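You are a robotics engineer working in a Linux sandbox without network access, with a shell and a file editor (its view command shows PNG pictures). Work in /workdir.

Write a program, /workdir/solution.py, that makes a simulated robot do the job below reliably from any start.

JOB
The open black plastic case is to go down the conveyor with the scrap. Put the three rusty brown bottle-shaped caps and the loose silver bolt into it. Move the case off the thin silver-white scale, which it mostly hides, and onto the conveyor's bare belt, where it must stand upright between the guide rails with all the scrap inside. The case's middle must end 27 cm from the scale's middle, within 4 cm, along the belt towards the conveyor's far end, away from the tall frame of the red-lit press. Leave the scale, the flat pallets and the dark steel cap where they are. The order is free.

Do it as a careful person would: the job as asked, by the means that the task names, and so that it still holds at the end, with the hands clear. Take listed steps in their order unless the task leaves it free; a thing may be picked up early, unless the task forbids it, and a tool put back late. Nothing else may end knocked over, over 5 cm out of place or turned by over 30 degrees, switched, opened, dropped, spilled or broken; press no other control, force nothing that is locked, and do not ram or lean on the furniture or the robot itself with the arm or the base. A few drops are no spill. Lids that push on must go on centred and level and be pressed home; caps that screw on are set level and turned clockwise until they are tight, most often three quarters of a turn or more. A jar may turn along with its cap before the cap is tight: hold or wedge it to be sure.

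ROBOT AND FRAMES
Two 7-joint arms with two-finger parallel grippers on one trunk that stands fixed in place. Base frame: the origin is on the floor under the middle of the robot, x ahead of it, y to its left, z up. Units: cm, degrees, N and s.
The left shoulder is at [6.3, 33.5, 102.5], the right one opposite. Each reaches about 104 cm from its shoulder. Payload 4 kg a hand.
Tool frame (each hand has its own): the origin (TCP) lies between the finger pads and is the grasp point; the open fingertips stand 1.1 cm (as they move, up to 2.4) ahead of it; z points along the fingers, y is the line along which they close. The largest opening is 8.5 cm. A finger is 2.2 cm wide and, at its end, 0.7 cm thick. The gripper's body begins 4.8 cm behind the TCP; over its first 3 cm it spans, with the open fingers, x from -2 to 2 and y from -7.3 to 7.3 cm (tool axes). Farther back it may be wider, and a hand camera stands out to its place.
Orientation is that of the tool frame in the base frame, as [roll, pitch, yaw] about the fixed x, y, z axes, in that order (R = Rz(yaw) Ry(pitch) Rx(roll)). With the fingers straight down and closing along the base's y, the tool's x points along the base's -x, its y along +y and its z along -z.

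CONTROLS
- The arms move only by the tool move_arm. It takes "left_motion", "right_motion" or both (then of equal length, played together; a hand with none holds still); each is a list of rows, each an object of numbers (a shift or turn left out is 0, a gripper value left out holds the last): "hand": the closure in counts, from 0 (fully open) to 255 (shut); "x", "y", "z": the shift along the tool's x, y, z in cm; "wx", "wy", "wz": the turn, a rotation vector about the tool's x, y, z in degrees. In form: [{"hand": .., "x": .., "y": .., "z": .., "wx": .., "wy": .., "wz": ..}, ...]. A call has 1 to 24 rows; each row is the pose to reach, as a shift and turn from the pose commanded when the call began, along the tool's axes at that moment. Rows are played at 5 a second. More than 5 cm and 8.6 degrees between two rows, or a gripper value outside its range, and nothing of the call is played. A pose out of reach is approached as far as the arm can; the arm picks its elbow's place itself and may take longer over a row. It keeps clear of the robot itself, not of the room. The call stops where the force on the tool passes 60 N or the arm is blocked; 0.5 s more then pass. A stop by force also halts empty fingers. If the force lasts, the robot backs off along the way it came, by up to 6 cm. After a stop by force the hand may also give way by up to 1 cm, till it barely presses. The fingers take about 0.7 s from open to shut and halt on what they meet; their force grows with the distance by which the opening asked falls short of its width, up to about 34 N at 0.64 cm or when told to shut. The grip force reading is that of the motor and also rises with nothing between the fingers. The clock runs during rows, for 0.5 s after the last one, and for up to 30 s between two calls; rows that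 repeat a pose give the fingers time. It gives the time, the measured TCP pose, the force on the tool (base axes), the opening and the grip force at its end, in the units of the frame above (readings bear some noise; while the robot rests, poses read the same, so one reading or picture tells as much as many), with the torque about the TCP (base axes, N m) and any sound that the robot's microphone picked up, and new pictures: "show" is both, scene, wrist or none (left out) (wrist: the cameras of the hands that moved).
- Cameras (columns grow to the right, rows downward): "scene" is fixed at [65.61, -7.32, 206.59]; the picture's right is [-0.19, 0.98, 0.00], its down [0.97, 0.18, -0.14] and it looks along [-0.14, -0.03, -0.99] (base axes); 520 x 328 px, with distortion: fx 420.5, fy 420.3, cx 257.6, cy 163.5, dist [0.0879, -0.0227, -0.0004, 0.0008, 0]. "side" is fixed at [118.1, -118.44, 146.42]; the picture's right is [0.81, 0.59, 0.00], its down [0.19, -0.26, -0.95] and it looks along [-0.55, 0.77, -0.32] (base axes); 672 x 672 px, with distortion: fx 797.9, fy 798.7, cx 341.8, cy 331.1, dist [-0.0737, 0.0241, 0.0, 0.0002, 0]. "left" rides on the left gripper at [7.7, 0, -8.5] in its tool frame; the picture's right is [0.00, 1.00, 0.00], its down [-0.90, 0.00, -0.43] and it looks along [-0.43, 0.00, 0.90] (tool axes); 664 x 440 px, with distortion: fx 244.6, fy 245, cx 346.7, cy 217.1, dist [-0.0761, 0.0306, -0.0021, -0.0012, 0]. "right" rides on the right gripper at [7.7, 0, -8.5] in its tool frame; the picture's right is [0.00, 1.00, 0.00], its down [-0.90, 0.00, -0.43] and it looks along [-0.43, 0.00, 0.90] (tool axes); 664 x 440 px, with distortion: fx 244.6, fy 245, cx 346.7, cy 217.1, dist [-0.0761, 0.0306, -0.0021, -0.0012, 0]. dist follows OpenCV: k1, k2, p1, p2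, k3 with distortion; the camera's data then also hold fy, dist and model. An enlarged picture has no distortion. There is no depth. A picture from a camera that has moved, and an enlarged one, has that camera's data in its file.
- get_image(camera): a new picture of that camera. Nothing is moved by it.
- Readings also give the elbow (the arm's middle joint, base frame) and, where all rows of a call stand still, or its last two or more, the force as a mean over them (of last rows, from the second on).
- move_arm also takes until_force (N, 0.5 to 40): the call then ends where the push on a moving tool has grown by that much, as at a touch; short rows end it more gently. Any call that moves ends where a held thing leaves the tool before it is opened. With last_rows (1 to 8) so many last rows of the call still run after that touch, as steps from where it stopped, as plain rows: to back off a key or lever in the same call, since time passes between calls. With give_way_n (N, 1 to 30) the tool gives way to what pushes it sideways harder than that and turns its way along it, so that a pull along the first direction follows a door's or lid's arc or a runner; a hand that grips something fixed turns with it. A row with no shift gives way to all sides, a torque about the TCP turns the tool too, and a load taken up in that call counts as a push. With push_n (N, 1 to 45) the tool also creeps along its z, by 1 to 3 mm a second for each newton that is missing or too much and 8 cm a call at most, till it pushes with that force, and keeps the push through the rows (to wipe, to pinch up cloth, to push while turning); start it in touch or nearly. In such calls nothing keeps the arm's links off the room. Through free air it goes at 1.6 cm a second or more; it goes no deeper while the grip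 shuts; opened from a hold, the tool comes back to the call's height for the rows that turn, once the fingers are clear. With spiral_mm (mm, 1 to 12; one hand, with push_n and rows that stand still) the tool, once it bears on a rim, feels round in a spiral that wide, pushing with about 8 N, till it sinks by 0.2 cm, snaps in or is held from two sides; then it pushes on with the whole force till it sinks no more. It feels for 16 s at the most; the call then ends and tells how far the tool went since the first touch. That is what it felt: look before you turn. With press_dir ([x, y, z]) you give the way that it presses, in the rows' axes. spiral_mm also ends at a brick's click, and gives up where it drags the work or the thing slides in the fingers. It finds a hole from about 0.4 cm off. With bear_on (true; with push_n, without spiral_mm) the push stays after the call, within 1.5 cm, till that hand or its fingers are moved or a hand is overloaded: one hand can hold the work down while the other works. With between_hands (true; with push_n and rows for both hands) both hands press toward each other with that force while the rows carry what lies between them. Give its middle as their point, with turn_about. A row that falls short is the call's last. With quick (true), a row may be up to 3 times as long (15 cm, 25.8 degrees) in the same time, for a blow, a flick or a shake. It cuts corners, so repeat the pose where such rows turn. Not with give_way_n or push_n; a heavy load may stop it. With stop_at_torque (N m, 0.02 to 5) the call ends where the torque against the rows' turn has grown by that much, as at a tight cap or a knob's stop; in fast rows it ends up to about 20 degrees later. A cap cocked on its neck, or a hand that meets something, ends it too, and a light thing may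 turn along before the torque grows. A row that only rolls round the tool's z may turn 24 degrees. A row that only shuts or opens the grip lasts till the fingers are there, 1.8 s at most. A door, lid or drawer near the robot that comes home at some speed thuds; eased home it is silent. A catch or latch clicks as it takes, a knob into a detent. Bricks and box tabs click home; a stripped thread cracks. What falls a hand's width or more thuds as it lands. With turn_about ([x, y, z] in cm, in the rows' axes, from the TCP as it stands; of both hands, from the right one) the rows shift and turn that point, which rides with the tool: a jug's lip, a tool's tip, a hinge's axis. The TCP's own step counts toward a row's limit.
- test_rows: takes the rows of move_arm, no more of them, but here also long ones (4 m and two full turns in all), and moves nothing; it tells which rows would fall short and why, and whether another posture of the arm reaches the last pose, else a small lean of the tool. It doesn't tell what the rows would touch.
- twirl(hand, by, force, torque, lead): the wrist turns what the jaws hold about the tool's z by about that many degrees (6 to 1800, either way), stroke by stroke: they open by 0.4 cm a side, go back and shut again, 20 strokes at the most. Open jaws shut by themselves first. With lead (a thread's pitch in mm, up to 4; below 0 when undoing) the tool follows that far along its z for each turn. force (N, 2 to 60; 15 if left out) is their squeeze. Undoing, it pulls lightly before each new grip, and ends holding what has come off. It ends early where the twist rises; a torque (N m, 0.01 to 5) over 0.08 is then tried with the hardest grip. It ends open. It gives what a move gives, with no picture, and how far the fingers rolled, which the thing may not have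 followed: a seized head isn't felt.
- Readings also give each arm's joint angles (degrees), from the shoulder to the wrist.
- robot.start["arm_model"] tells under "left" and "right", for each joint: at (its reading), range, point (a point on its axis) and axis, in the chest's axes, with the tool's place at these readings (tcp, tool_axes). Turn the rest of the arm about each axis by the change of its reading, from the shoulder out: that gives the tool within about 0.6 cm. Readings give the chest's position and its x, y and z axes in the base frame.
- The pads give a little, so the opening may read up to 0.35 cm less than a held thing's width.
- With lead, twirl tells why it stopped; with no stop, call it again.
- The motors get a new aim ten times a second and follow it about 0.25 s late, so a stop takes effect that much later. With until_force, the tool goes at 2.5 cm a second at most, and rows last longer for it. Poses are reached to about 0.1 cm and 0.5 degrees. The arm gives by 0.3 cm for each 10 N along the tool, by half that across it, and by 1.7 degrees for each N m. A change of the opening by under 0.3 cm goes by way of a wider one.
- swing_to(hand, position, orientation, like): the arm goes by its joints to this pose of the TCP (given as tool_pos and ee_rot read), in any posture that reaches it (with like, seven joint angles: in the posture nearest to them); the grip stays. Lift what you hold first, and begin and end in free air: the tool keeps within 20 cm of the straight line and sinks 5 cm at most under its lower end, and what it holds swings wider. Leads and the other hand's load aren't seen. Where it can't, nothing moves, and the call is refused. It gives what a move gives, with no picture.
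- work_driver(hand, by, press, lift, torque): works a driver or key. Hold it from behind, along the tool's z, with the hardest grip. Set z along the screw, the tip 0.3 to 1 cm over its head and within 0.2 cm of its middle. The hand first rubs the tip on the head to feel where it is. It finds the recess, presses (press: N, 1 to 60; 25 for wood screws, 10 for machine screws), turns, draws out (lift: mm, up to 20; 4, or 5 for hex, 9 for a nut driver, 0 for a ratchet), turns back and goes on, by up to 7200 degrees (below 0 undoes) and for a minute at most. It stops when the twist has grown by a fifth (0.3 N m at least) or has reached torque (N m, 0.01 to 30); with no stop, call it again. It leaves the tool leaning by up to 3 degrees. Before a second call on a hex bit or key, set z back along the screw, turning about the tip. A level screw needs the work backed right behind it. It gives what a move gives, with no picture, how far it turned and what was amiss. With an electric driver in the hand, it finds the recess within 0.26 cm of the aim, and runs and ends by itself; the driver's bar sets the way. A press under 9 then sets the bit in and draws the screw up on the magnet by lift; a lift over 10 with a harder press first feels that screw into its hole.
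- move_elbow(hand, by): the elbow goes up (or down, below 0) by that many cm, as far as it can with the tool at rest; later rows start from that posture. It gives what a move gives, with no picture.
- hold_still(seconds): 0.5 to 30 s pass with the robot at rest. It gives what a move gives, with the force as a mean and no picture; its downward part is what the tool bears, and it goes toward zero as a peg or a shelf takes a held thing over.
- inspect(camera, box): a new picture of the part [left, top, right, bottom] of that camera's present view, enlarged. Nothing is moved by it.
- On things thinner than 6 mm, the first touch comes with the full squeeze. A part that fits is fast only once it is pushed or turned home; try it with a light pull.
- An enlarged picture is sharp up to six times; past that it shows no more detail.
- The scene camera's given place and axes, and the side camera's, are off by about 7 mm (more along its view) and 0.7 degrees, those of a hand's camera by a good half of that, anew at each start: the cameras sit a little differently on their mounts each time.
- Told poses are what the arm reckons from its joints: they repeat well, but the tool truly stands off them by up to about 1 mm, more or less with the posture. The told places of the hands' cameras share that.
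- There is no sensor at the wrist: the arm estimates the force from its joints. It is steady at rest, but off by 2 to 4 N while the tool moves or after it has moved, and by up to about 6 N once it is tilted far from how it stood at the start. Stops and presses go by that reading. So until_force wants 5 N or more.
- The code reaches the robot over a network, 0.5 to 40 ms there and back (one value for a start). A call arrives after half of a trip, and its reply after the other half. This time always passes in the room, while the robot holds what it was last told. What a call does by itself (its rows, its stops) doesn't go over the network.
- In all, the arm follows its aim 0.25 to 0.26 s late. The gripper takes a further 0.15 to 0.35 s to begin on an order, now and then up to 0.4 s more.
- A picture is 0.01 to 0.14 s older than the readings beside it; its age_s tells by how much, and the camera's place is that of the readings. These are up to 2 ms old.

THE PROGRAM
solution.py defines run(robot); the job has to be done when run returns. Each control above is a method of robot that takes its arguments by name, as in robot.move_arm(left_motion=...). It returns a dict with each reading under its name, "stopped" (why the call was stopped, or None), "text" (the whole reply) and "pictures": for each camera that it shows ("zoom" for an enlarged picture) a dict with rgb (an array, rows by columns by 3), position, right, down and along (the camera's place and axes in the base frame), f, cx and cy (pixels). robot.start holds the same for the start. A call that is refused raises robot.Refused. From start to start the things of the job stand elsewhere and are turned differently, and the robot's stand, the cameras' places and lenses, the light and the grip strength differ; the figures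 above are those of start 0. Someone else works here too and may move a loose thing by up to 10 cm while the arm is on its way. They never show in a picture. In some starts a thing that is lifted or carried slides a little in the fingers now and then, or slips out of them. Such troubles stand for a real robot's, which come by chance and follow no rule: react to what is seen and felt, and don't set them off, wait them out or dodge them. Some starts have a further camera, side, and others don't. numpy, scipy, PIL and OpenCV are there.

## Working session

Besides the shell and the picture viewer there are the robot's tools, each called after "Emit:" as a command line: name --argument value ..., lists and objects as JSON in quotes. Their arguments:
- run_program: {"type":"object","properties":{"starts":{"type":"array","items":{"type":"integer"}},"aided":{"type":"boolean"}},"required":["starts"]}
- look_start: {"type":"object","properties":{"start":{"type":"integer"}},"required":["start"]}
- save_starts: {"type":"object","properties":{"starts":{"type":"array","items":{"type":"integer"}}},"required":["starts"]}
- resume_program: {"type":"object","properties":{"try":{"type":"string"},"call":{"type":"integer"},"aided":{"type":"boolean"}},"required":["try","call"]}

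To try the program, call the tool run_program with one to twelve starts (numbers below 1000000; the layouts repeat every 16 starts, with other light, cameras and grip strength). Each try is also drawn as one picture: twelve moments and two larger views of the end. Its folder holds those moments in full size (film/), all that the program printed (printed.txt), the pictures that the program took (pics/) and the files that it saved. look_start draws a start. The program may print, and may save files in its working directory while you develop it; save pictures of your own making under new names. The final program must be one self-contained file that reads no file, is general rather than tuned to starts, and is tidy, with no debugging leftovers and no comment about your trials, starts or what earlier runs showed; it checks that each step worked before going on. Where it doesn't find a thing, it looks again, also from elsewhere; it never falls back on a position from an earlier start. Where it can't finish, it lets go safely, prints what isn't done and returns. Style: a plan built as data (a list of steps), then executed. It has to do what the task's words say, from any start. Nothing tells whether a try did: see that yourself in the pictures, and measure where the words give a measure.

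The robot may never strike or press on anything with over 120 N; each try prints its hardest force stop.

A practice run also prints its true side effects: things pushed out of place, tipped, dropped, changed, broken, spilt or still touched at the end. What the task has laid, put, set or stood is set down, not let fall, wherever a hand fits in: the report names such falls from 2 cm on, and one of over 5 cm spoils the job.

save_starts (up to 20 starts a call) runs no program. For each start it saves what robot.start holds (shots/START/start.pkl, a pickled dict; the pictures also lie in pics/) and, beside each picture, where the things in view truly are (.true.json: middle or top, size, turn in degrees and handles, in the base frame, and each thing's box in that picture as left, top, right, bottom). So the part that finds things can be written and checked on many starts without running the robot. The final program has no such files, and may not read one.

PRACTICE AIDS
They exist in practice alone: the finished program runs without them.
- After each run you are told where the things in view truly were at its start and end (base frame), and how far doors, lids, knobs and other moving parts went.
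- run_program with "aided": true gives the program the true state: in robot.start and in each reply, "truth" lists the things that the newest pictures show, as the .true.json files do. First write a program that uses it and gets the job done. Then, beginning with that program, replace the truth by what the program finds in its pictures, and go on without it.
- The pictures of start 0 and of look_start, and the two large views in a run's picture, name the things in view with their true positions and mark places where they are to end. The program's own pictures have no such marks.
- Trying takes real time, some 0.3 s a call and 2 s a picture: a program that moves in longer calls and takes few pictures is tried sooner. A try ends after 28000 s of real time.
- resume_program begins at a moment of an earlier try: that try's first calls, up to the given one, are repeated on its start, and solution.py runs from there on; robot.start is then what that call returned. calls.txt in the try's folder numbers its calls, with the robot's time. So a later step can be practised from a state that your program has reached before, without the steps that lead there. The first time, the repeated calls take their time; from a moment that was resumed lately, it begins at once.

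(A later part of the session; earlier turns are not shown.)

```bash
cd /workdir && cat src/p1_head.py src/p2*.py
```

```text
"""Puts the scrap into the open case and moves the case off the scale, along the conveyor.

The scene camera finds the conveyor and the case roughly; the hand cameras, calibrated on their own
finger pads, measure everything closely. From that model a plan is built as a list of steps and then
executed. Each step looks before it acts and checks its result; after a surprise the robot looks
over the belt again and plans anew. Lengths are in cm, angles in degrees.
"""

import copy
from dataclasses import dataclass, field, replace
from itertools import islice

import cv2
import numpy as np
from scipy import ndimage
from scipy.optimize import least_squares
from scipy.spatial.transform import Rotation

# The conveyor's frame has x across the belt and y along it, towards the far end.
BELT_Z, BELT_HALF, FRAME_Z, FRAME_HALF = 83.5, 13.0, 83.75, 17.0
RAIL_X, RAIL_UP, RAIL_RADIUS = 15.0, 6.7, 0.6
CASE_HALF, CASE_HEIGHT, WALL = np.array([10.25, 10.95]), 13.5, 0.4
SCALE_HALF, SCALE_HEIGHT = np.array([8.5, 11.0]), 1.8
PALLET_HALF, PALLET_HEIGHT, PIN_RADIUS, PIN_HEIGHT = np.array([10.0, 6.0]), 2.0, 1.4, 5.5
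CAP_RADIUS, CAP_BODY, CAP_HEIGHT = 1.82, 5.0, 7.8
CAP_PROFILE = ((0.0, CAP_RADIUS), (CAP_BODY, CAP_RADIUS), (5.9, 1.4), (CAP_HEIGHT, 0.72))
BOLT_HALF, BOLT_RADIUS, BOLT_HEAD = 2.9, 0.5, 0.87
CAP_COUNT = 3
GOAL_DISTANCE = 27.0

OPEN, WALL_OPENING, LET_GO = 8.5, 4.0, 1.2
HOVER, CASE_LIFT, WALL_BITE = 6.5, 3.8, 2.7
EARLY_TOUCH = 5.3  # how much sooner a part meets the floor if it has slid down in the fingers
FREE_HEIGHT = BELT_Z + SCALE_HEIGHT + CASE_HEIGHT + 5  # the TCP of an empty hand that passes over everything
ROUNDS = 12
HAND_LENGTH, UPPER_ARM, FOREARM = 31.0, 42.07, 31.4
FINGERS_DOWN = np.diag([1.0, -1.0, -1.0])
UP = np.array([0.0, 0.0, 1.0])
CAMERA_AT = np.array([7.68, 0.0, -8.43])
CAMERA_AXES = np.array([[0, 1, 0], [-0.9027, 0, -0.4303], [-0.4303, 0, 0.9027]]).T


class Setback(Exception):
    """A step didn't go as planned."""


# ---------------------------------------------------------------- geometry

def wrap(degrees, period=360.0):
    return (degrees + period / 2) % period - period / 2


def heading(vector):
    return np.degrees(np.arctan2(vector[..., 1], vector[..., 0]))


def length(vectors):
    return np.linalg.norm(vectors, axis=-1)


def grid(*ranges):
    """All combinations of the given values, one in each row."""
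    return np.stack(np.meshgrid(*ranges, indexing="ij"), -1).reshape(-1, len(ranges)).astype(float)


def span(half, step):
    """Values from -half to half."""
    return np.linspace(-half, half, 2 * int(round(half / step)) + 1)


class Place:
    """A frame: a point in the base frame, a heading, and a tilt about its own y and x, mostly none."""

    def __init__(self, at, yaw=0.0, tilt=(0.0, 0.0)):
        self.at, self.yaw, self.tilt = np.array(at, float), float(yaw), np.array(tilt, float)
        self.axes = Rotation.from_euler("ZYX", [yaw, *tilt], degrees=True).as_matrix()

    def out(self, points):
        return np.asarray(points, float) @ self.axes.T + self.at

    def into(self, points):
        return (np.asarray(points, float) - self.at) @ self.axes

    def moved(self, x=0.0, y=0.0, yaw=0.0, z=0.0, about_y=0.0, about_x=0.0):
        return Place(self.out([x, y, z]), self.yaw + yaw, self.tilt + [about_y, about_x])

    def level_at(self, z):
        return Place([*self.at[:2], z], self.yaw)


# ---------------------------------------------------------------- pictures

class View:
    """A picture together with the camera that took it."""

    def __init__(self, picture):
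        self.rgb = picture["rgb"]
        self.origin = np.array(picture["position"], float)
        self.axes = np.array([picture["right"], picture["down"], picture["along"]], float).T
        self.focal = np.array([picture["f"], picture.get("fy", picture["f"])])
        self.centre = np.array([picture["cx"], picture["cy"]])
        self.lens = np.array(picture.get("dist", np.zeros(5)), float)
        self.tone = np.log(cv2.GaussianBlur(self.rgb.astype(np.float32), (0, 0), 0.7) + 12)
        self.grey = self.tone.mean(2)
        self.grey_and_blue = np.dstack([self.grey, 1.5 * cv2.blur(self.tone[..., 2] - self.tone[..., 0], (3, 3))])
        self.clear = np.ones(self.grey.shape, np.float32)

    def corrected(self, error):
        """The same picture with the camera shifted and turned along its own axes."""
        view = copy.copy(self)
        view.origin = self.origin + self.axes @ error[:3]
        view.axes = self.axes @ Rotation.from_rotvec(error[3:], degrees=True).as_matrix()
        return view

    def masked(self, keep):
        view = copy.copy(self)
        view.clear = self.clear * keep
        return view

    def paint(self, image, points, value):
        """Fills the outline of a convex body, given by points, in an image of this view's size."""
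        points = points[(points - self.origin) @ self.axes[:, 2] > 0.5]
        if len(points) > 2:
            cv2.fillConvexPoly(image, cv2.convexHull(np.round(self.pixels(points)).astype(np.int32)), float(value))

    def pixels(self, points):
        local = (np.asarray(points, float) - self.origin) @ self.axes
        depth = np.maximum(local[..., 2], 0.1)
        x, y = np.clip(local[..., 0] / depth, -3, 3), np.clip(local[..., 1] / depth, -3, 3)
        k1, k2, p1, p2, k3 = self.lens
        r2 = x * x + y * y
        gain = 1 + r2 * (k1 + r2 * (k2 + r2 * k3))
        bent = [x * gain + 2 * p1 * x * y + p2 * (r2 + 2 * x * x), y * gain + p1 * (r2 + 2 * y * y) + 2 * p2 * x * y]
        return np.stack(bent, -1) * self.focal + self.centre

    def slant(self, point):
        """How far a point lies aside of the camera for each cm that it lies below it."""
        return length((point - self.origin)[:2]) / max(self.origin[2] - point[2], 0.1)

    def points(self, pixels, z):
        """Where the rays through these pixels meet the level z."""
        matrix = np.array([[self.focal[0], 0, self.centre[0]], [0, self.focal[1], self.centre[1]], [0, 0, 1]])
        flat = cv2.undistortPoints(np.asarray(pixels, float).reshape(-1, 1, 2), matrix, self.lens)[:, 0]
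        rays = np.c_[flat, np.ones(len(flat))] @ self.axes.T
        return self.origin + rays * ((z - self.origin[2]) / np.minimum(rays[:, 2], -0.01))[:, None]


def sample(image, pixels):
    """The image's values at a 2-D array of pixels, zero outside of it."""
    return cv2.remap(image, pixels.astype(np.float32), None, cv2.INTER_LINEAR)


class Outline:
    """Straight edges of a model, cut into short pieces of a few points each.

    An edge is (start, end, side, signed); if signed, the side points to where the picture is brighter.
    """

    def __init__(self, edges, piece):
        points, runs, sides, signed = [], [], [], []
        for start, end, side, known in edges:
            run = np.subtract(end, start)
            count = max(1, int(round(length(run) / piece)))
            shares = (np.arange(count * 5).reshape(count, 5, 1) + 0.5) / (count * 5)
            points += list(start + shares * run)
            runs += [run / length(run)] * count
            sides += [side] * count
            signed += [known] * count
        self.points, self.signed = np.array(points), np.array(signed)
        self.runs, self.sides = np.array(runs)[:, None], np.array(sides, float)[:, None]

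    def drawn(self, view, place):
        """The pixels of the points, and the normals of the edges there."""
        pixels = view.pixels(place.out(self.points))
        run = view.pixels(place.out(self.points + 0.05 * self.runs)) - pixels
        side = view.pixels(place.out(self.points + 0.05 * self.sides)) - pixels
        normals = run[..., ::-1] * [1, -1] / (length(run)[..., None] + 1e-9)
        return pixels, normals * np.sign((normals * side).sum(-1, keepdims=True))

    def contrast(self, view, pixels, normals, gap):
        """For each row of pixels, the step in colour across each piece and the share of it that is in sight."""
        ahead, behind = (pixels + side * normals.reshape(1, -1, 2) for side in (gap, -gap))
        seen = (sample(view.clear, ahead) > 0.99) & (sample(view.clear, behind) > 0.99)
        steps = (sample(view.grey_and_blue, ahead) - sample(view.grey_and_blue, behind)) * seen[..., None]
        steps = steps.reshape(len(pixels), -1, 5, 2).mean(2)
        return np.where(self.signed, steps[..., 0], length(steps)), seen.reshape(len(pixels), -1, 5).mean(2)

    def evidence(self, view, place, shifts, gap=1.5, full=0.15):
        """For each shift of the model in its own axes, how plainly each piece shows, and its share in sight."""
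        pixels = view.pixels(place.out(self.points.reshape(1, -1, 3) + np.asarray(shifts)[:, None]))
        steps, seen = self.contrast(view, pixels, self.drawn(view, place)[1], gap)
        return np.tanh(steps / full), seen

    def scores(self, *where, **how):
        return self.evidence(*where, **how)[0].mean(1)

    def clarity(self, view, place):
        """How plainly the weaker half of the edges in sight shows; a chance match of some edges gets little."""
        evidence, seen = self.evidence(view, place, np.zeros((1, 3)), gap=2)
        evidence = np.sort(evidence[seen > 0.9])
        return evidence[:len(evidence) // 2].sum() / max(len(evidence) // 2, seen.size / 4)

    def fit(self, setting, spread, reaches=(4, 2.5, 1.5)):
        """The parameters that lay the edges on those in the pictures.

        setting(parameters) gives a (view, place) for each picture; spread is the parameters' likely size.
        """
        spread = np.array(spread, float)
        best = np.zeros(len(spread))
        for reach in reaches:
            offsets, marks = span(reach, 0.125), []
            for view, place in setting(best):
                pixels, normals = self.drawn(view, place)
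                across = (pixels + offsets[:, None, None, None] * normals).reshape(len(offsets), -1, 2)
                steps = self.contrast(view, across, normals, 0.7)[0]
                found = offsets[steps.argmax(0)]
                weights = np.clip(steps.max(0) / 0.08 - 0.2, 0, 1) * (abs(found) < reach)
                marks.append((pixels + found[:, None, None] * normals, normals, weights))

            def misses(parameters):
                rows = [((view.pixels(place.out(self.points)) - aims) * normals).sum(2).mean(1) * weights / 0.5
                        for (view, place), (aims, normals, weights) in zip(setting(parameters), marks)]
                return np.concatenate(rows + [parameters / spread])

            best = least_squares(misses, best, loss="cauchy", f_scale=1.5, x_scale=spread, xtol=1e-3).x
        return best
```

```bash
cd /workdir && cat src/p3*.py src/p4*.py
```

```text
# ---------------------------------------------------------------- the model of the room and the hand

def box_points(half, low, high):
    """Points along the level edges of an upright box."""
    steps = span(1, 0.5)
    return np.r_[grid(steps, [-1, 1], [low, high]), grid([-1, 1], steps, [low, high])] * [*half, 1]


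def round_points(profile):
    """Points on an upright turned body, from its (height, radius) pairs."""
    angles = np.radians(np.arange(0, 360, 15))
    return np.array([(r * np.cos(a), r * np.sin(a), z) for z, r in profile for a in angles])


def prism_distance(sideways, z, low, high):
    """The distance from an upright body, given that from its outline."""
    upward = np.maximum(z - high, low - z)
    return np.hypot(np.maximum(sideways, 0), np.maximum(upward, 0)) + np.minimum(np.maximum(sideways, upward), 0)


def outline_distance(local, half):
    """The distance from a rectangle, negative inside it."""
    return prism_distance(abs(local[..., 0]) - half[0], local[..., 1], -half[1], half[1])


CAP_STANDING = round_points(CAP_PROFILE)
CAP_LYING = CAP_STANDING[:, [2, 0, 1]] + [-CAP_HEIGHT / 2, 0, CAP_RADIUS]
HANDLE = box_points((5.2, 1.2), 10.4, 12.4) - [0, CASE_HALF[1] + 0.9, 0]
BALL = np.array([p / length(p) for p in grid(*[(-1, 0, 1)] * 3) if p.any()])


@dataclass(eq=False)
class Part:
    """A cap or the bolt. Its place is on the support under its middle; a lying part points along x."""
    kind: str
    place: Place
    standing: bool = False

    @property
    def at(self):
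        return self.place.at

    @property
    def middle(self):
        return self.at + UP * (CAP_HEIGHT / 2 if self.standing else BOLT_HEAD if self.kind == "bolt" else CAP_RADIUS)

    @property
    def slack(self):
        """How much lower the part may hang if it slides or swings in the fingers."""
        return CAP_BODY - 0.7 if self.standing else 2.0

    def near(self, other):
        """Whether a grip that was chosen for the other sighting of this part still suits it."""
        aligned = self.standing or abs(wrap(self.place.yaw - other.place.yaw, 180 if self.kind == "bolt" else 360)) < 13
        return self.standing == other.standing and aligned and length(self.at - other.at) < 0.7

    def followed(self, other, pose):
        """A tool pose that was chosen for the other sighting, moved along to this one."""
        return pose + np.r_[self.at - other.at, 0 if self.standing else wrap(self.place.yaw - other.place.yaw, 180), 0, 0]

    def balls(self):
        """Centres and radii of balls that fill the part."""
        if self.kind == "bolt":
            return self.place.out(grid(span(2.3, 1.15), [0], [BOLT_HEAD])), np.array([0.87, 0.55, 0.55, 0.55, 0.87])
        along, radii = np.array([1.82, 3.1, 4.4, 7.1]), np.array([CAP_RADIUS] * 3 + [0.75])
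        local = grid([0], [0], along) if self.standing else grid(along - CAP_HEIGHT / 2, [0], [CAP_RADIUS])
        return self.place.out(local), radii

    def distance(self, points):
        x, y, z = np.moveaxis(self.place.into(points), -1, 0)
        if self.kind == "bolt":
            return prism_distance(np.hypot(y, z - BOLT_HEAD) - BOLT_HEAD, x, -BOLT_HALF, BOLT_HALF)
        out, along = (np.hypot(x, y), z) if self.standing else (np.hypot(y, z - CAP_RADIUS), x + CAP_HEIGHT / 2)
        return np.minimum(prism_distance(out - CAP_RADIUS, along, 0, CAP_BODY + 0.6),
                          prism_distance(out - 0.8, along, 0, CAP_HEIGHT))


@dataclass
class World:
    """What is known of the belt: loose is the scrap outside the case, stowed the scrap in it."""
    belt: Place
    case: Place
    scale: Place = None
    pallets: list = field(default_factory=list)
    loose: list = field(default_factory=list)
    stowed: list = field(default_factory=list)
    others: list = field(default_factory=list)
    missed_grips: list = field(default_factory=list)
    empty_spots: list = field(default_factory=list)

    def slabs(self):
        scale = [(self.scale, SCALE_HALF, SCALE_HEIGHT)] if self.scale else []
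        return scale + [(pallet, PALLET_HALF, PALLET_HEIGHT) for pallet in self.pallets]

    def in_case(self, point):
        return outline_distance(self.case.into(point), CASE_HALF) < 0

    def support(self, point):
        """The height of the surface under a point."""
        if self.in_case(point):
            return self.case.at[2] + WALL
        tops = [BELT_Z + top for place, half, top in self.slabs() if outline_distance(place.into(point), half) < 0]
        return max(tops, default=BELT_Z if abs(self.belt.into(point)[0]) < BELT_HALF else FRAME_Z)

    def without(self, part):
        return replace(self, loose=[p for p in self.loose if p is not part], stowed=[p for p in self.stowed if p is not part])

    def with_case_at(self, case):
        """The same world with the case and its contents elsewhere."""
        stowed = [replace(p, place=Place(case.out(self.case.into(p.at)), p.place.yaw + case.yaw - self.case.yaw))
                  for p in self.stowed]
        return replace(self, case=case, stowed=stowed)

    def case_distance(self, points):
        local = self.case.into(points)
        walls = abs(outline_distance(local, CASE_HALF) + WALL / 2) - WALL / 2
        handle = outline_distance(local + [0, CASE_HALF[1] + 0.9, 0], (5, 0.9))
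        return np.minimum(prism_distance(walls, local[..., 2], 0, CASE_HEIGHT), prism_distance(handle, local[..., 2], 10.4, 12.4))

    def rail_distance(self, points):
        x, _, z = np.moveaxis(self.belt.into(points), -1, 0)
        return np.hypot(abs(x) - RAIL_X, z - RAIL_UP) - RAIL_RADIUS

    def distance(self, points, above=BELT_Z, case=True):
        """The distance from everything that rises over the given height."""
        gaps = [self.rail_distance(points)] + ([self.case_distance(points)] if case else [])
        corners = points.reshape(-1, 3)[:, :2].min(0), points.reshape(-1, 3)[:, :2].max(0)

        def near(place, reach):
            return length(np.clip(place.at[:2], *corners) - place.at[:2]) < reach

        for place, half, top in self.slabs():
            if near(place, 20):
                local = place.into(points)
                if BELT_Z + top > above + 0.5:
                    gaps.append(prism_distance(outline_distance(local, half), local[..., 2], 0, top))
                if place is not self.scale:
                    gaps.append(prism_distance(length(local[..., :2]) - PIN_RADIUS, local[..., 2], 0, PIN_HEIGHT))
        gaps += [part.distance(points) for part in self.loose + self.stowed + self.others if near(part.place, 12)]
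        return np.min(gaps, 0)


def fingertip(opening):
    """How far the fingertips stand ahead of the TCP."""
    return np.sqrt(5.7 ** 2 - (opening / 2 - 0.55) ** 2) - 3.27


def hand_balls(opening):
    """Centres in the tool frame and radii of balls that fill the hand and wrist."""
    y, tip = opening / 2, fingertip(opening)
    knuckle, elbow = np.array([y + 2.35, tip - 4.9]), np.array([5.25 + 0.1 * opening, -6.2 - 0.3 * opening])
    quarter = [(0.73, y + 0.37, tip - 0.37, 0.4), (0.9, y + 0.95, tip - 4.5, 0.9), (1.05, y / 2 + 1.1, tip / 2 - 6.1, 0.9)]
    quarter += [(0.45, y + 0.68, tip - back, 0.7) for back in (1.2, 2.2, 3.2)]
    quarter += [(0.6, *(knuckle + share * (elbow - knuckle)), 0.95) for share in (0, 0.33, 0.67, 1)]
    quarter += [(2.7, 1.1, -11, 1.05), (1.1, 2.7, -11, 1.05)]
    half = [(sx * x, *rest) for x, *rest in quarter for sx in (-1, 1)]
    half += [(0, 0.8, -6.8, 2.05), (0, 2.3, -8.4, 2.05), (-4.5, 0.9, -8.9, 1.15), (-4.5, 0.9, -10.9, 1.15), (6.3, 3, -14.9, 1.6)]
    balls = [(x, sy * y, z, r) for x, y, z, r in half for sy in (-1, 1)]
    balls += [(8.2, 0, -9.8, 1.95), (5.3, 0, -11.6, 1), (6.3, 0, -14.9, 1.6), (0, 0, -31, 5)]
    balls = np.array(balls + [(0, 0, z, 3.9) for z in (-13.2, -16, -19.5, -23, -26.5)])
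    return balls[:, :3], balls[:, 3]


def paint_strip(view, image, middle, half, thickness, value):
    """Paints a long bar that runs along the belt."""
    for y in middle.into(view.origin)[1] + span(96, 12):
        view.paint(image, middle.moved(y=y).out(box_points((half, 6), -thickness / 2, thickness / 2)), value)


def unhidden(view, world):
    """For each pixel, whether it looks past the hand, the rails and the case."""
    shown = view.clear.copy()
    for x in (-RAIL_X, RAIL_X):
        paint_strip(view, shown, world.belt.moved(x, z=RAIL_UP), 0.85, 1.0, 0)
    view.paint(shown, world.case.out(box_points(CASE_HALF + 0.2, 0, CASE_HEIGHT)), 0)
    view.paint(shown, world.case.out(HANDLE), 0)
    return shown


def surfaces(view, world):
    """For each pixel the height of the flat surface that the model shows there, or zero."""
    levels = np.zeros_like(view.clear)
    paint_strip(view, levels, world.belt.level_at(FRAME_Z + BOLT_HEAD), FRAME_HALF, 0, FRAME_Z)
    paint_strip(view, levels, world.belt, BELT_HALF - 0.3, 0, BELT_Z)
    for place, half, top in world.slabs():
        view.paint(levels, place.out(box_points(half + 0.4, 0, top)), 0)
        view.paint(levels, place.out(box_points(half - 0.7, top, top)), BELT_Z + top)
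    if world.scale:
        display = world.scale.moved(y=SCALE_HALF[1] - 2)
        view.paint(levels, display.out(box_points((SCALE_HALF[0], 2.4), SCALE_HEIGHT, SCALE_HEIGHT)), 0)
    for pallet in world.pallets:
        view.paint(levels, pallet.out(round_points([(z, PIN_RADIUS + 0.7) for z in (PALLET_HEIGHT, PIN_HEIGHT)])), 0)
    for other in world.others:
        view.paint(levels, other.place.out(CAP_STANDING * [1.4, 1.4, 1.05]), 0)
    levels *= unhidden(view, world)
    case, mouth, floor = world.case, np.zeros_like(levels), np.zeros_like(levels)
    view.paint(mouth, case.out(box_points(CASE_HALF - WALL - 0.3, CASE_HEIGHT, CASE_HEIGHT)), 1)
    view.paint(floor, case.out(box_points(CASE_HALF - WALL, WALL, WALL)), 1)
    levels[mouth * floor > 0] = case.at[2] + WALL
    return levels * (view.clear > 0)


# ---------------------------------------------------------------- finding the fixtures

def rectangle(half, z, brighter=0, corner=0.3):
    """The edges of a level rectangle; brighter is 1 for outside, -1 for inside and 0 for unknown."""
    x, y = half
    side = brighter or 1
    return [edge for s in (-1, 1) for edge in (
        ((s * x, corner - y, z), (s * x, y - corner, z), (s * side, 0, 0), bool(brighter)),
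        ((corner - x, s * y, z), (x - corner, s * y, z), (0, s * side, 0), bool(brighter)))]


PADS = Outline([edge for s in (-1, 1) for edge in (
    ((1.1, s * 4.43, -2.5), (1.1, s * 4.43, 0.7), (0, s, 0), True),
    ((1.1, s * 4.99, -2.5), (1.1, s * 4.99, -0.4), (0, -s, 0), True),
    ((-1.1, s * 4.3, -2.4), (-1.1, s * 4.3, 0.6), (-1, 0, 0), True),
    ((-0.8, s * 4.3, 1.12), (0.8, s * 4.3, 1.12), (0, 0, 1), True),
    ((1.1, s * 4.5, -2.65), (1.1, s * 4.9, -2.65), (0, 0, 1), True),
    ((0.75, s * 4.5, -2.65), (0.75, s * 4.7, -2.65), (1, 0, 0), True),
    ((0.75, s * 4.7, -2.65), (0.75, s * 4.9, -2.65), (1, 0, 0), True))], 0.6)
BELT_EDGES = Outline([((s * x, -70, z), (s * x, 70, z), (s * side, 0, 0), True) for s in (-1, 1)
                      for x, z, side in ((BELT_HALF, 0.2, 1), (14.6, 0.3, -1), (15.4, 0.3, 1))], 14)
RIM_EDGES = rectangle(CASE_HALF, CASE_HEIGHT) + rectangle(CASE_HALF - WALL, CASE_HEIGHT, 1)
CASE_RIM = Outline(RIM_EDGES, 3)
CASE_INSIDE = Outline(RIM_EDGES + rectangle(CASE_HALF - WALL, WALL, -1), 3)
PALLET_TOP = Outline(rectangle(PALLET_HALF, PALLET_HEIGHT), 3)
SCALE_TOP = Outline(rectangle(SCALE_HALF - 0.1, SCALE_HEIGHT - 0.2, corner=2), 3)
SCALE_END = Outline([((-7, SCALE_HALF[1] - 0.1, 1.4), (7, SCALE_HALF[1] - 0.1, 1.4), (0, -1, 0), True)]
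                    + [((s * 7.3, 10.8, 1.5), (s * 8.4, 9.6, 1.5), (0, -1, 0), True) for s in (-1, 1)], 1.5)


def mount_error(pictures):
    """How a hand's camera sits off its nominal place, from its pictures of the open finger pads."""
    views, tool = [View(picture) for picture in pictures], Place([0, 0, 0])
    for view in views:
        view.origin, view.axes = CAMERA_AT, CAMERA_AXES
    shifts = grid(*[span(1.5, 0.15)] * 3)
    scores = sum(PADS.scores(view, tool, shifts, gap=3, full=0.4) for view in views)
    errors = []
    for _ in range(3):
        rough = np.r_[-shifts[scores.argmax()] @ CAMERA_AXES, 0, 0, 0]
        scores[length(shifts - shifts[scores.argmax()]) < 0.28] = -np.inf
        errors.append(rough + PADS.fit(lambda change: [(view.corrected(rough + change), tool) for view in views],
                                       [0.5, 0.5, 0.5, 0.3, 0.3, 0.3]))
    return max(errors, key=lambda error: sum(PADS.clarity(view.corrected(error), tool) for view in views))


def peaks(outline, views, near, across, along, turns, step, apart=1.0):
    """Yields the places around near where the outline shows in the views, with their scores, the best first."""
    shifts = grid(span(across, step), span(along, step), [0])
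    scores = np.array([np.mean([outline.scores(view, near.moved(yaw=yaw), Place([0, 0, 0], yaw).into(shifts))
                                for view in views], 0) for yaw in turns])
    while np.isfinite(scores.max()):
        turn, shift = np.unravel_index(scores.argmax(), scores.shape)
        yield near.moved(*shifts[shift, :2], turns[turn]), scores.max()
        scores[:, length(shifts - shifts[shift]) < apart] = -np.inf


def refined(outline, views, rough):
    """The place close to the rough one that lays the outline on the pictures' edges, and its clarity."""
    near = next(peaks(outline, views, rough, 0.6, 0.6, span(1.5, 0.75), 0.15))[0]
    place = near.moved(*outline.fit(lambda change: [(view, near.moved(*change)) for view in views], [1, 1, 3], (3, 2)))
    return place, max(outline.clarity(view, place) for view in views)


def locate(outline, views, near, across, along, turns=(0,), step=0.25, tries=3):
    """The place around near where the outline shows best in the views, and its clarity there."""
    roughs = islice(peaks(outline, views, near, across, along, turns, step), tries)
    return max((refined(outline, views, rough) for rough, _ in roughs), key=lambda entry: entry[1])


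def warmth(view):
    """From -1 to 1, how much redder each pixel is than the picture's middle colour: the belt is brownish."""
    redness = view.tone[..., 0] - view.tone[..., 1:].mean(2)
    return np.tanh((cv2.blur(redness, (3, 3)) - np.median(redness) - 0.045) / 0.03)


def find_belt(view):
    """The conveyor's frame from the scene picture, with x pointing away from the robot."""
    shifts, surface = grid(np.arange(30, 105, 0.5), [0], [0]), grid(span(11, 5.5), span(70, 7), [0])
    warm, best = warmth(view), (-np.inf, None)
    for yaw in np.arange(-120.0, 121.0):
        place = Place([0, 0, BELT_Z], yaw)
        scores = (BELT_EDGES.scores(view, place, shifts, full=0.3)
                  + sample(warm, view.pixels(place.out(surface + shifts[:, None]))).mean(1))
        if scores.max() > best[0]:
            best = scores.max(), place.moved(shifts[scores.argmax(), 0])
    return refit_belt([view], best[1], 2.0)


def refit_belt(views, belt, across):
    near, score = next(peaks(BELT_EDGES, views, belt, across, 0, span(1.5, 0.3), 0.2))
    x, yaw = BELT_EDGES.fit(lambda change: [(view, near.moved(change[0], 0, change[1])) for view in views], [1, 3], (3, 2))
    return near.moved(x, 0, yaw), score


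def spot_case(view, belt):
    """The case's rough place in the scene picture: the dark patch on the belt with a square rim."""
    place = belt.moved(z=SCALE_HEIGHT)
    shifts = grid(span(5, 0.5), span(80, 0.5), [0])
    mouth = view.pixels(place.out(grid(span(9, 3), span(10, 1), [CASE_HEIGHT]) + shifts[:, None]))
    dark = np.tanh((np.median(view.grey) - view.grey - 0.1) / 0.2)
    scores = CASE_RIM.scores(view, place, shifts) + 0.3 * sample(dark - warmth(view), mouth).mean(1)
    return place.moved(*shifts[scores.argmax(), :2]), scores.max()


def fit_case(view, near):
    """The case's place from a view into it, be it on the scale, on the belt or tilted between them, or None."""
    case, clarity = locate(CASE_INSIDE, [view], near, 2.5, 2.5, span(3, 1.5))
    if clarity < 0.6:
        level = [locate(CASE_INSIDE, [view], near.level_at(z), 6, 14, span(21, 3), step=0.33, tries=5)
                 for z in (BELT_Z, BELT_Z + SCALE_HEIGHT)]
        case, clarity = max(level + [(case, clarity)], key=lambda entry: entry[1])
    if clarity < 0.6:
        for tilt in (-10, -8, -6, -4, -2, 2, 5):
            rough = near.level_at(BELT_Z + 0.19 * abs(tilt)).moved(about_x=tilt)
            rough = next(peaks(CASE_INSIDE, [view], rough, 4, 8, span(9, 3), 0.33))[0]
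            place = rough.moved(*CASE_INSIDE.fit(lambda change: [(view, rough.moved(*change))], [1, 1, 3, 1, 3, 3], (7, 5, 3, 2)))
            if length(place.tilt) > 1.5 and CASE_INSIDE.clarity(view, place) - 0.15 > clarity:
                case, clarity = place, CASE_INSIDE.clarity(view, place) - 0.15
    return case if clarity > 0.3 else None


def find_pallets(views, world):
    """The pallets that the views show from above."""
    belt, seen = world.belt, []
    for view in views:
        view = view.masked(surfaces(view, replace(world, pallets=[])) == BELT_Z)
        below = belt.moved(y=belt.into(view.origin)[1])
        for rough, score in islice(peaks(PALLET_TOP, [view], below, 4, 38, (0,), 0.33, apart=6), 6):
            place, clarity = refined(PALLET_TOP, [view], rough)
            if clarity * score > 0.45:
                seen.append((clarity * score - length(place.at - below.at) / 200, place))
    pallets = []
    for _, place in sorted(seen, key=lambda entry: -entry[0]):
        if all(abs(other.into(place.at)[1]) > 2 * PALLET_HALF[1] + 2.5 for other in pallets):
            pallets.append(place)
    return pallets
```

```bash
cd /workdir && cat src/p5*.py src/p6*.py
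```

```text
# ---------------------------------------------------------------- finding the scrap

COMPASS = round_points([(0, 1)])[:, :2]
CELL = 0.2
RUSTY_SHAPES = ((True, CAP_STANDING), (False, CAP_LYING))
STEEL_SHAPES = ((True, round_points(CAP_PROFILE[:2])),)


def rust(view):
    red, green, blue = np.moveaxis(view.tone, 2, 0)
    return (red - green > 0.2) & (red - blue > 0.27)


def olive(view):
    red, green, blue = np.moveaxis(view.tone - np.median(view.tone - view.grey[..., None], (0, 1)), 2, 0)
    return (green - blue > 0.09) & (green - red > -0.07) & (view.grey < np.log(130))


def blobs(mask):
    """The outlines of a mask's patches."""
    mask = cv2.morphologyEx(mask.astype(np.uint8), cv2.MORPH_OPEN, np.ones((3, 3), np.uint8))
    mask = cv2.morphologyEx(mask, cv2.MORPH_CLOSE, np.ones((3, 3), np.uint8))
    outlines = cv2.findContours(mask, cv2.RETR_EXTERNAL, cv2.CHAIN_APPROX_NONE)[0]
    return [outline[:, 0].astype(float) for outline in outlines if cv2.contourArea(outline) > 25]


def fit_cap(view, world, blob, shown, shapes, levels=None):
    """The standing or lying cap whose silhouette fits the blob best, its misfit in cm and its hidden share."""
    reach = blob @ COMPASS.T
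    extent = reach.max(0) + 0.2
    cut = sample(shown, (blob[reach.argmax(0)] + 3 * COMPASS)[None])[0] < 0.5
    centre, fits = (blob.min(0) + blob.max(0)) / 2, []
    for standing, shape in shapes:
        height = shape[:, 2].max() / 2
        for level in levels or {world.support(view.points(centre, BELT_Z + up + height)[0]) for up in (-1, 1, 3)}:
            flat = view.points(blob, level + height)[:, :2]
            middle, yaw = flat.mean(0), heading(np.linalg.eigh(np.cov(flat.T))[1][:, 1])
            per_pixel = (np.r_[middle, level + height] - view.origin) @ view.axes[:, 2] / view.focal[0]

            def misses(pose):
                drawn = view.pixels(Place([pose[0], pose[1], level], pose[2]).out(shape))
                over = ((drawn @ COMPASS.T).max(0) - extent) * per_pixel
                return np.where(cut & (over > 0), 0.05 * over, over)

            for start in (0,) if standing else (yaw, yaw + 180):
                fit = least_squares(misses, [*middle, start], loss="soft_l1", f_scale=0.1, x_scale=[1, 1, 20], max_nfev=12)
                cap = Part("cap", Place([*fit.x[:2], level], fit.x[2]), standing)
                fits.append((abs(fit.fun).mean() + 0.03 * abs(world.support(cap.at) - level) + 0.02 * (not standing), cap))
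    misfit, cap = min(fits, key=lambda entry: entry[0])
    return cap, misfit, cut.mean()


def mouth_of(view, case):
    """The pixels that look into the case."""
    mouth = np.zeros_like(view.clear)
    view.paint(mouth, case.out(box_points(CASE_HALF, CASE_HEIGHT, CASE_HEIGHT)), 1)
    return mouth > 0


def find_caps(views, world, colour=rust, shapes=RUSTY_SHAPES):
    """The caps on the conveyor outside the case, the most surely seen first."""
    seen = []
    for view in views:
        shown = unhidden(view, world)
        for blob in blobs(colour(view) & (view.clear > 0) & ~mouth_of(view, world.case)):
            rough = view.points(blob.mean(0), BELT_Z + 4)[0]
            slant = view.slant(rough)
            if abs(world.belt.into(rough)[0]) < RAIL_X + 3 and slant < 1.4:
                cap, misfit, hidden = fit_cap(view, world, blob, shown, shapes)
                if misfit < 0.35 and hidden < 0.6 and not world.in_case(cap.at):
                    seen.append((misfit + 0.5 * hidden + 0.2 * slant + length(rough - view.origin) / 300, cap, view, blob))
    caps = []
    for _, cap, view, blob in sorted(seen, key=lambda entry: entry[0]):
        ray = np.concatenate([view.points(blob.mean(0), BELT_Z + up) for up in range(1, 10)])
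        if all(length(cap.at - other.at) > 3.3 and other.distance(ray).min() > 0.5 for other in caps):
            caps.append(cap)
    return caps


def find_stowed_caps(view, world):
    """The caps in the case: those that still stand where they were put, and any others."""
    rusty = rust(view) & mouth_of(view, world.case)
    shown, caps = view.clear * mouth_of(view, world.case), []
    for cap in (part for part in world.stowed if part.kind == "cap"):
        shape, drawn = cap.place.out(CAP_STANDING if cap.standing else CAP_LYING), np.zeros_like(shown)
        view.paint(drawn, shape, 1)
        covered = rusty[(drawn * view.clear > 0) & mouth_of(view, world.case)]
        if covered.size < 0.3 * drawn.sum() or covered.mean() > 0.6:
            caps.append(cap)
            view.paint(shown, (shape[:, None] + 0.5 * BALL).reshape(-1, 3), 0)
    for blob in blobs(rusty & (shown > 0)):
        flat = view.points(blob, world.case.at[2] + 3)[:, :2].astype(np.float32)
        if cv2.contourArea(flat) > 5:
            caps.append(fit_cap(view, world, blob, shown, RUSTY_SHAPES, {world.case.at[2] + WALL})[0])
    return caps[:CAP_COUNT]


def bolt_marks(yaw):
    """Kernels that average over three stretches of a bolt, over both its flanks and beyond both its ends."""
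    x, y, _ = Place([0, 0, 0], yaw).into(grid(span(5, CELL), span(5, CELL), [0])).T
    bars = ((-1.95, 0, 0.95, 0.45), (0, 0, 1, 0.45), (1.95, 0, 0.95, 0.45),
            (0, -1.6, 2.9, 0.4), (0, 1.6, 2.9, 0.4), (-3.8, 0, 0.7, 0.5), (3.8, 0, 0.7, 0.5))
    marks = [np.clip((hx - abs(x - cx)) / CELL + 0.5, 0, 1) * np.clip((hy - abs(y - cy)) / CELL + 0.5, 0, 1)
             for cx, cy, hx, hy in bars]
    return [mark / mark.sum() for mark in marks]


BOLT_YAWS = np.arange(0, 180, 4)
BOLT_MARKS = np.array([bolt_marks(yaw) for yaw in BOLT_YAWS], np.float32)


def odd_on_plain(grey, valid):
    """How far each cell stands out from an even surface: by being brighter or, on a bright one, darker."""
    if valid.sum() < 200:
        return np.zeros_like(grey)
    grey, share = np.clip(grey, 0, 255).astype(np.uint8), valid.astype(np.float32)
    nearest = tuple(ndimage.distance_transform_edt(~valid, return_distances=False, return_indices=True))
    smooth = cv2.blur(grey * share, (21, 21)) / (cv2.blur(share, (21, 21)) + 1e-6)
    patched, square = np.where(valid, grey, smooth[nearest]).astype(np.uint8), np.ones((11, 11), np.uint8)
    ground = cv2.medianBlur(patched, 21).astype(np.float32)
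    shaved = cv2.morphologyEx(np.where(valid, patched, ground), cv2.MORPH_OPEN, square)
    filled = cv2.morphologyEx(grey, cv2.MORPH_CLOSE, square)
    light, dark = grey - np.maximum(ground, shaved), (np.minimum(ground, filled) - grey) * (filled > 175)
    return np.maximum(light, 0.6 * dark) * valid


def odd_on_stripes(red, valid):
    """How much brighter each cell is than the stripe of the conveyor's frame that its row follows."""
    ground = np.zeros_like(red)
    for row in np.flatnonzero(valid.any(1)):
        cells = np.flatnonzero(valid[row])
        ground[row] = np.interp(np.arange(red.shape[1]), cells, ndimage.median_filter(red[row, cells], 71))
    return (red - cv2.dilate(ground, np.ones((3, 1), np.uint8))) * valid


def best_streak(view, levels, level, area, half):
    """The most bolt-like streak on one level within a rectangle, as a score from 0 to 1 and a bolt."""
    xs, ys = span(half[0], CELL), span(half[1], CELL)
    points = area.level_at(level + BOLT_HEAD).out(grid(xs, ys, [0])).reshape(len(xs), -1, 3)
    pixels = view.pixels(points)
    plain = sample((levels == level).astype(np.float32), pixels) > 0.99
    frame = (sample(np.isin(levels, (BELT_Z, FRAME_Z)).astype(np.float32), pixels) > 0.99) & ~plain & (level == BELT_Z)
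    grey, red = ((sample(image, pixels) - 2.45) * 80 for image in (view.grey, view.tone[..., 0]))
    odd = np.tanh(np.maximum(odd_on_plain(grey, plain) + 1.5 * odd_on_stripes(red, frame) - 2.4, 0) / 20)
    likely = cv2.blur(odd, (5, 5)) > 0.25
    if not likely.any():
        return 0.0, None
    size = len(span(5, CELL))
    patches = np.lib.stride_tricks.sliding_window_view(np.pad(odd, size // 2), (size, size))[likely]
    means = np.tensordot(BOLT_MARKS, patches.reshape(len(patches), -1), (2, 1)).swapaxes(0, 1)
    scores = (means[:3].min(0) + means[:3].mean(0) - means[3:5].sum(0) - means[5:].max(0)) / 2
    yaw, spot = np.unravel_index(scores.argmax(), scores.shape)
    at = [*points[likely][spot, :2], FRAME_Z if frame[likely][spot] else level]
    return float(scores.max()), Part("bolt", Place(at, area.yaw + BOLT_YAWS[yaw]))


def bolt_sightings(views, world, near=None, half=(FRAME_HALF, 28)):
    """Bolt-like streaks within a rectangle around a point (or else under each camera), the best first."""
    seen, belt = [], world.belt
    for view in views:
        levels = surfaces(view, world)
        levels[cv2.dilate(rust(view).astype(np.uint8), np.ones((5, 5), np.uint8)) > 0] = 0
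        area = belt.moved(y=belt.into(view.origin)[1]) if near is None else Place(near, belt.yaw)
        seen += [best_streak(view, levels, level, area, half) for level in set(np.unique(levels)) - {0, FRAME_Z}]
    return sorted((entry for entry in seen if entry[1]), key=lambda entry: -entry[0])


def find_bolt(views, world, *where):
    """The bolt, or None. Where a close look has found none before, it takes a plainer sighting."""
    for score, bolt in bolt_sightings(views, world, *where):
        if score > (0.55 if any(length(bolt.at - spot) < 2 for spot in world.empty_spots) else 0.33):
            return bolt
    return None


def find_stowed_bolt(view, world):
    """A list of the bolt that was put into the case: as it is seen, or as it was put if a cap may be hiding it."""
    known = [part for part in world.stowed if part.kind == "bolt"]
    bolt = known and find_bolt([view], world, world.case.at, CASE_HALF + 1)
    if bolt and world.in_case(bolt.at):
        return [bolt]
    return known if len(world.stowed) > 1 else []


# ---------------------------------------------------------------- the arms
# A pose is (x, y, z, spin, pitch, roll). With no pitch and roll the fingers point down and the camera
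# stands out towards the heading spin; pitch leans the fingers towards the camera's side.

def tool_axes(poses):
    return Rotation.from_euler("ZYX", np.asarray(poses)[..., 3:] * [1, -1, 1], degrees=True).as_matrix() @ FINGERS_DOWN


def as_pose(at, axes):
    return np.concatenate([at, Rotation.from_matrix(axes @ FINGERS_DOWN).as_euler("ZYX", degrees=True) * [1, -1, 1]], -1)


def raised(poses, by):
    return poses + np.array([0, 0, by, 0, 0, 0])


def at_least(pose, z):
    return raised(pose, max(0, z - pose[2]))


def carried(poses, points):
    """Points of the tool frame in the base frame, for one pose or many."""
    return points @ np.swapaxes(tool_axes(poses), -1, -2) + poses[..., None, :3]


class Arm:
    def __init__(self, robot, side):
        self.robot, self.side, self.reading = robot, side, robot.start
        self.outward = 1 if side == "left" else -1
        joints = np.array(robot.start["arm_model"][side]["point"]) + robot.start["chest position"]
        self.shoulder = np.array([*joints[0, :2], joints[1, 2]])
        self.rest = np.array([*(self.shoulder + [49, 16 * self.outward, 13]), 18 * self.outward, 20, 0])
        self.camera_error = np.zeros(6)

    @property
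    def pose(self):
        axes = Rotation.from_euler("xyz", self.reading[self.side + "_ee_rot"], degrees=True).as_matrix()
        return as_pose(np.array(self.reading[self.side + "_tool_pos"], float), axes)

    @property
    def opening(self):
        return float(np.clip(self.reading[self.side + "_grip_width"], 0, OPEN))

    @property
    def holding(self):
        return self.opening > 0.15 and self.reading[self.side + "_grip_force"] > 6

    def strain(self, poses):
        """Roughly in cm, how far poses lie outside what the arm reaches with its elbow up and ahead."""
        axes = tool_axes(poses)
        wrist = poses[..., :3] - HAND_LENGTH * axes[..., 2] - self.shoulder
        reach, level = length(wrist), length(wrist[..., :2])
        rise = np.arctan2(wrist[..., 2], level) + np.arccos(np.clip(
            (UPPER_ARM ** 2 + reach ** 2 - FOREARM ** 2) / (2 * UPPER_ARM * reach), -1, 1))
        elbow = UPPER_ARM * (wrist * [1, 1, 0] * (np.cos(rise) / level)[..., None] + UP * np.sin(rise)[..., None])
        forearm = (wrist - elbow) / length(wrist - elbow)[..., None]
        hinge = np.cross(forearm, axes[..., 2])
        bend = np.degrees(np.arccos(np.clip((forearm * axes[..., 2]).sum(-1), -1, 1)))
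        twist = np.degrees(np.arctan2((hinge * axes[..., 0]).sum(-1), -(hinge * axes[..., 1]).sum(-1)))
        around = wrap(poses[..., 3] - heading(poses[..., :3] - self.shoulder))
        return np.max([reach - (UPPER_ARM + FOREARM - 1.7), FOREARM + 4 - length(wrist - UPPER_ARM * UP),
                       (bend - 112) / 4, (20 - bend) / 4, (np.maximum(abs(twist), abs(around)) - 145) / 6], 0)

    def eased(self, poses):
        """The poses, leaned to or from the shoulder just as far as it takes to reach them."""
        poses, leans = poses.copy(), np.array(sorted(np.arange(-35, 55, 0.5), key=abs))
        for index in np.flatnonzero(self.strain(poses) > 0):
            pose = poses[index]
            hinge = np.cross(pose[:3] - self.shoulder, UP)
            turns = Rotation.from_rotvec(leans[:, None] * hinge / length(hinge), degrees=True).as_matrix()
            options = as_pose(np.tile(pose[:3], (len(leans), 1)), turns @ tool_axes(pose))
            poses[index] = options[np.maximum(self.strain(options), 0).argmin()]
        return poses

    def route(self, corners, step):
        """Poses along the corners, a row apart; the wrist always turns the way that its joint allows."""
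        corners = np.array(corners, float)
        bearing = heading(corners[:, :3] - self.shoulder)
        corners[:, 3] = bearing + wrap(corners[:, 3] - bearing)
        legs = [np.linspace(a, b, 2 + int(8 * max(length(b[:3] - a[:3]) / step, length(b[3:] - a[3:]) / 7)))
                for a, b in zip(corners, corners[1:])]
        poses = [corners[0]]
        for leg in legs:
            leg = np.r_[[poses[-1]], self.eased(leg[1:])]
            leg[:, 3] = np.unwrap(leg[:, 3], period=360)
            moves = np.diff(leg, axis=0)
            effort = np.r_[0, np.cumsum(np.maximum(length(moves[:, :3]) / step, length(moves[:, 3:]) / 6) + 1e-6)]
            marks = np.linspace(0, effort[-1], int(effort[-1]) + 2)[1:]
            poses += list(np.stack([np.interp(marks, effort, column) for column in leg.T], 1))
        return np.array(poses[1:])

    def play(self, rows, **options):
        try:
            self.reading = self.robot.move_arm(**{self.side + "_motion": rows}, **options)
        except self.robot.Refused as refusal:
            raise Setback(f"a move was refused: {refusal}")
        return self.reading["stopped"]

    def follow(self, corners, step, **options):
        """Moves through the corners and gives the reason if the arm was stopped."""
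        poses = self.route([self.pose, *corners], step)
        for chunk in np.array_split(poses, -(-len(poses) // 22)):
            axes = tool_axes(self.pose)
            turns = Rotation.from_matrix(axes.T @ tool_axes(chunk)).as_rotvec(degrees=True)
            rows = np.c_[(chunk[:, :3] - self.pose[:3]) @ axes, turns]
            stopped = self.play([dict(zip(("x", "y", "z", "wx", "wy", "wz"), row)) for row in rows.tolist()], **options)
            if stopped:
                return stopped
            if length(carried(self.pose, 10 * BALL) - carried(chunk[-1], 10 * BALL)).max() > 1.5:
                raise Setback(f"the {self.side} arm fell short of its aim")
        return None

    def move(self, *corners, step=4.0):
        stopped = self.follow(corners, step)
        if stopped:
            raise Setback(stopped)

    def feel(self, pose, force=7.0, step=0.5):
        """Moves slowly until it arrives or meets something twice in one place, and gives the way that was left."""
        left, laden = np.inf, self.holding
        for _ in range(6):
            if not self.follow([pose], step, until_force=force):
                return 0.0
            before, left = left, length(self.pose[:3] - pose[:3])
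            if left < 0.2 or before - left < 0.3 or laden and not self.holding:
                break
        return left

    def grip(self, opening):
        """Sets the opening, or shuts the fingers with 0, and gives the opening that they came to."""
        row = {"hand": int(round(255 * (1 - opening / OPEN)))}
        for _ in range(3):
            before = self.opening
            if abs(before - opening) < 0.2:
                break
            self.play([row, row])
            if abs(self.opening - before) < 0.1 or self.holding and not opening:
                break
        return self.opening

    def unfold(self):
        """Swings to the resting pose, into the posture that all other moves count on."""
        like = [-18, 15, 0, 65, 0, 80, 0]
        angles = Rotation.from_matrix(tool_axes(self.rest)).as_euler("xyz", degrees=True)
        try:
            self.reading = self.robot.swing_to(hand=self.side, position=self.rest[:3].tolist(),
                                               orientation=angles.tolist(), like=like)
        except self.robot.Refused:
            self.move(self.rest)

    def picture(self):
        return self.robot.get_image(camera=self.side)["pictures"][self.side]

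    def calibrate(self):
        """Measures on the open finger pads how the camera sits off the place that its pictures tell."""
        picture = self.picture()
        told = (picture["position"] - carried(self.pose, CAMERA_AT)[0]) @ View(picture).axes
        self.camera_error = mount_error([self.robot.start["pictures"][self.side], picture]) - np.r_[told, 0, 0, 0]

    def view(self, held=None):
        """A new picture, with the hand masked out, and with it any balls (centres, radii) that it holds."""
        view = View(self.picture()).corrected(self.camera_error)
        for centres, radii in [hand_balls(self.opening)] + ([held] if held else []):
            ahead = centres[:, 2] > -7.5
            for centre, radius in zip(carried(self.pose, centres[ahead]), radii[ahead]):
                view.paint(view.clear, centre + (radius + 0.3) * BALL, 0)
        return view
```

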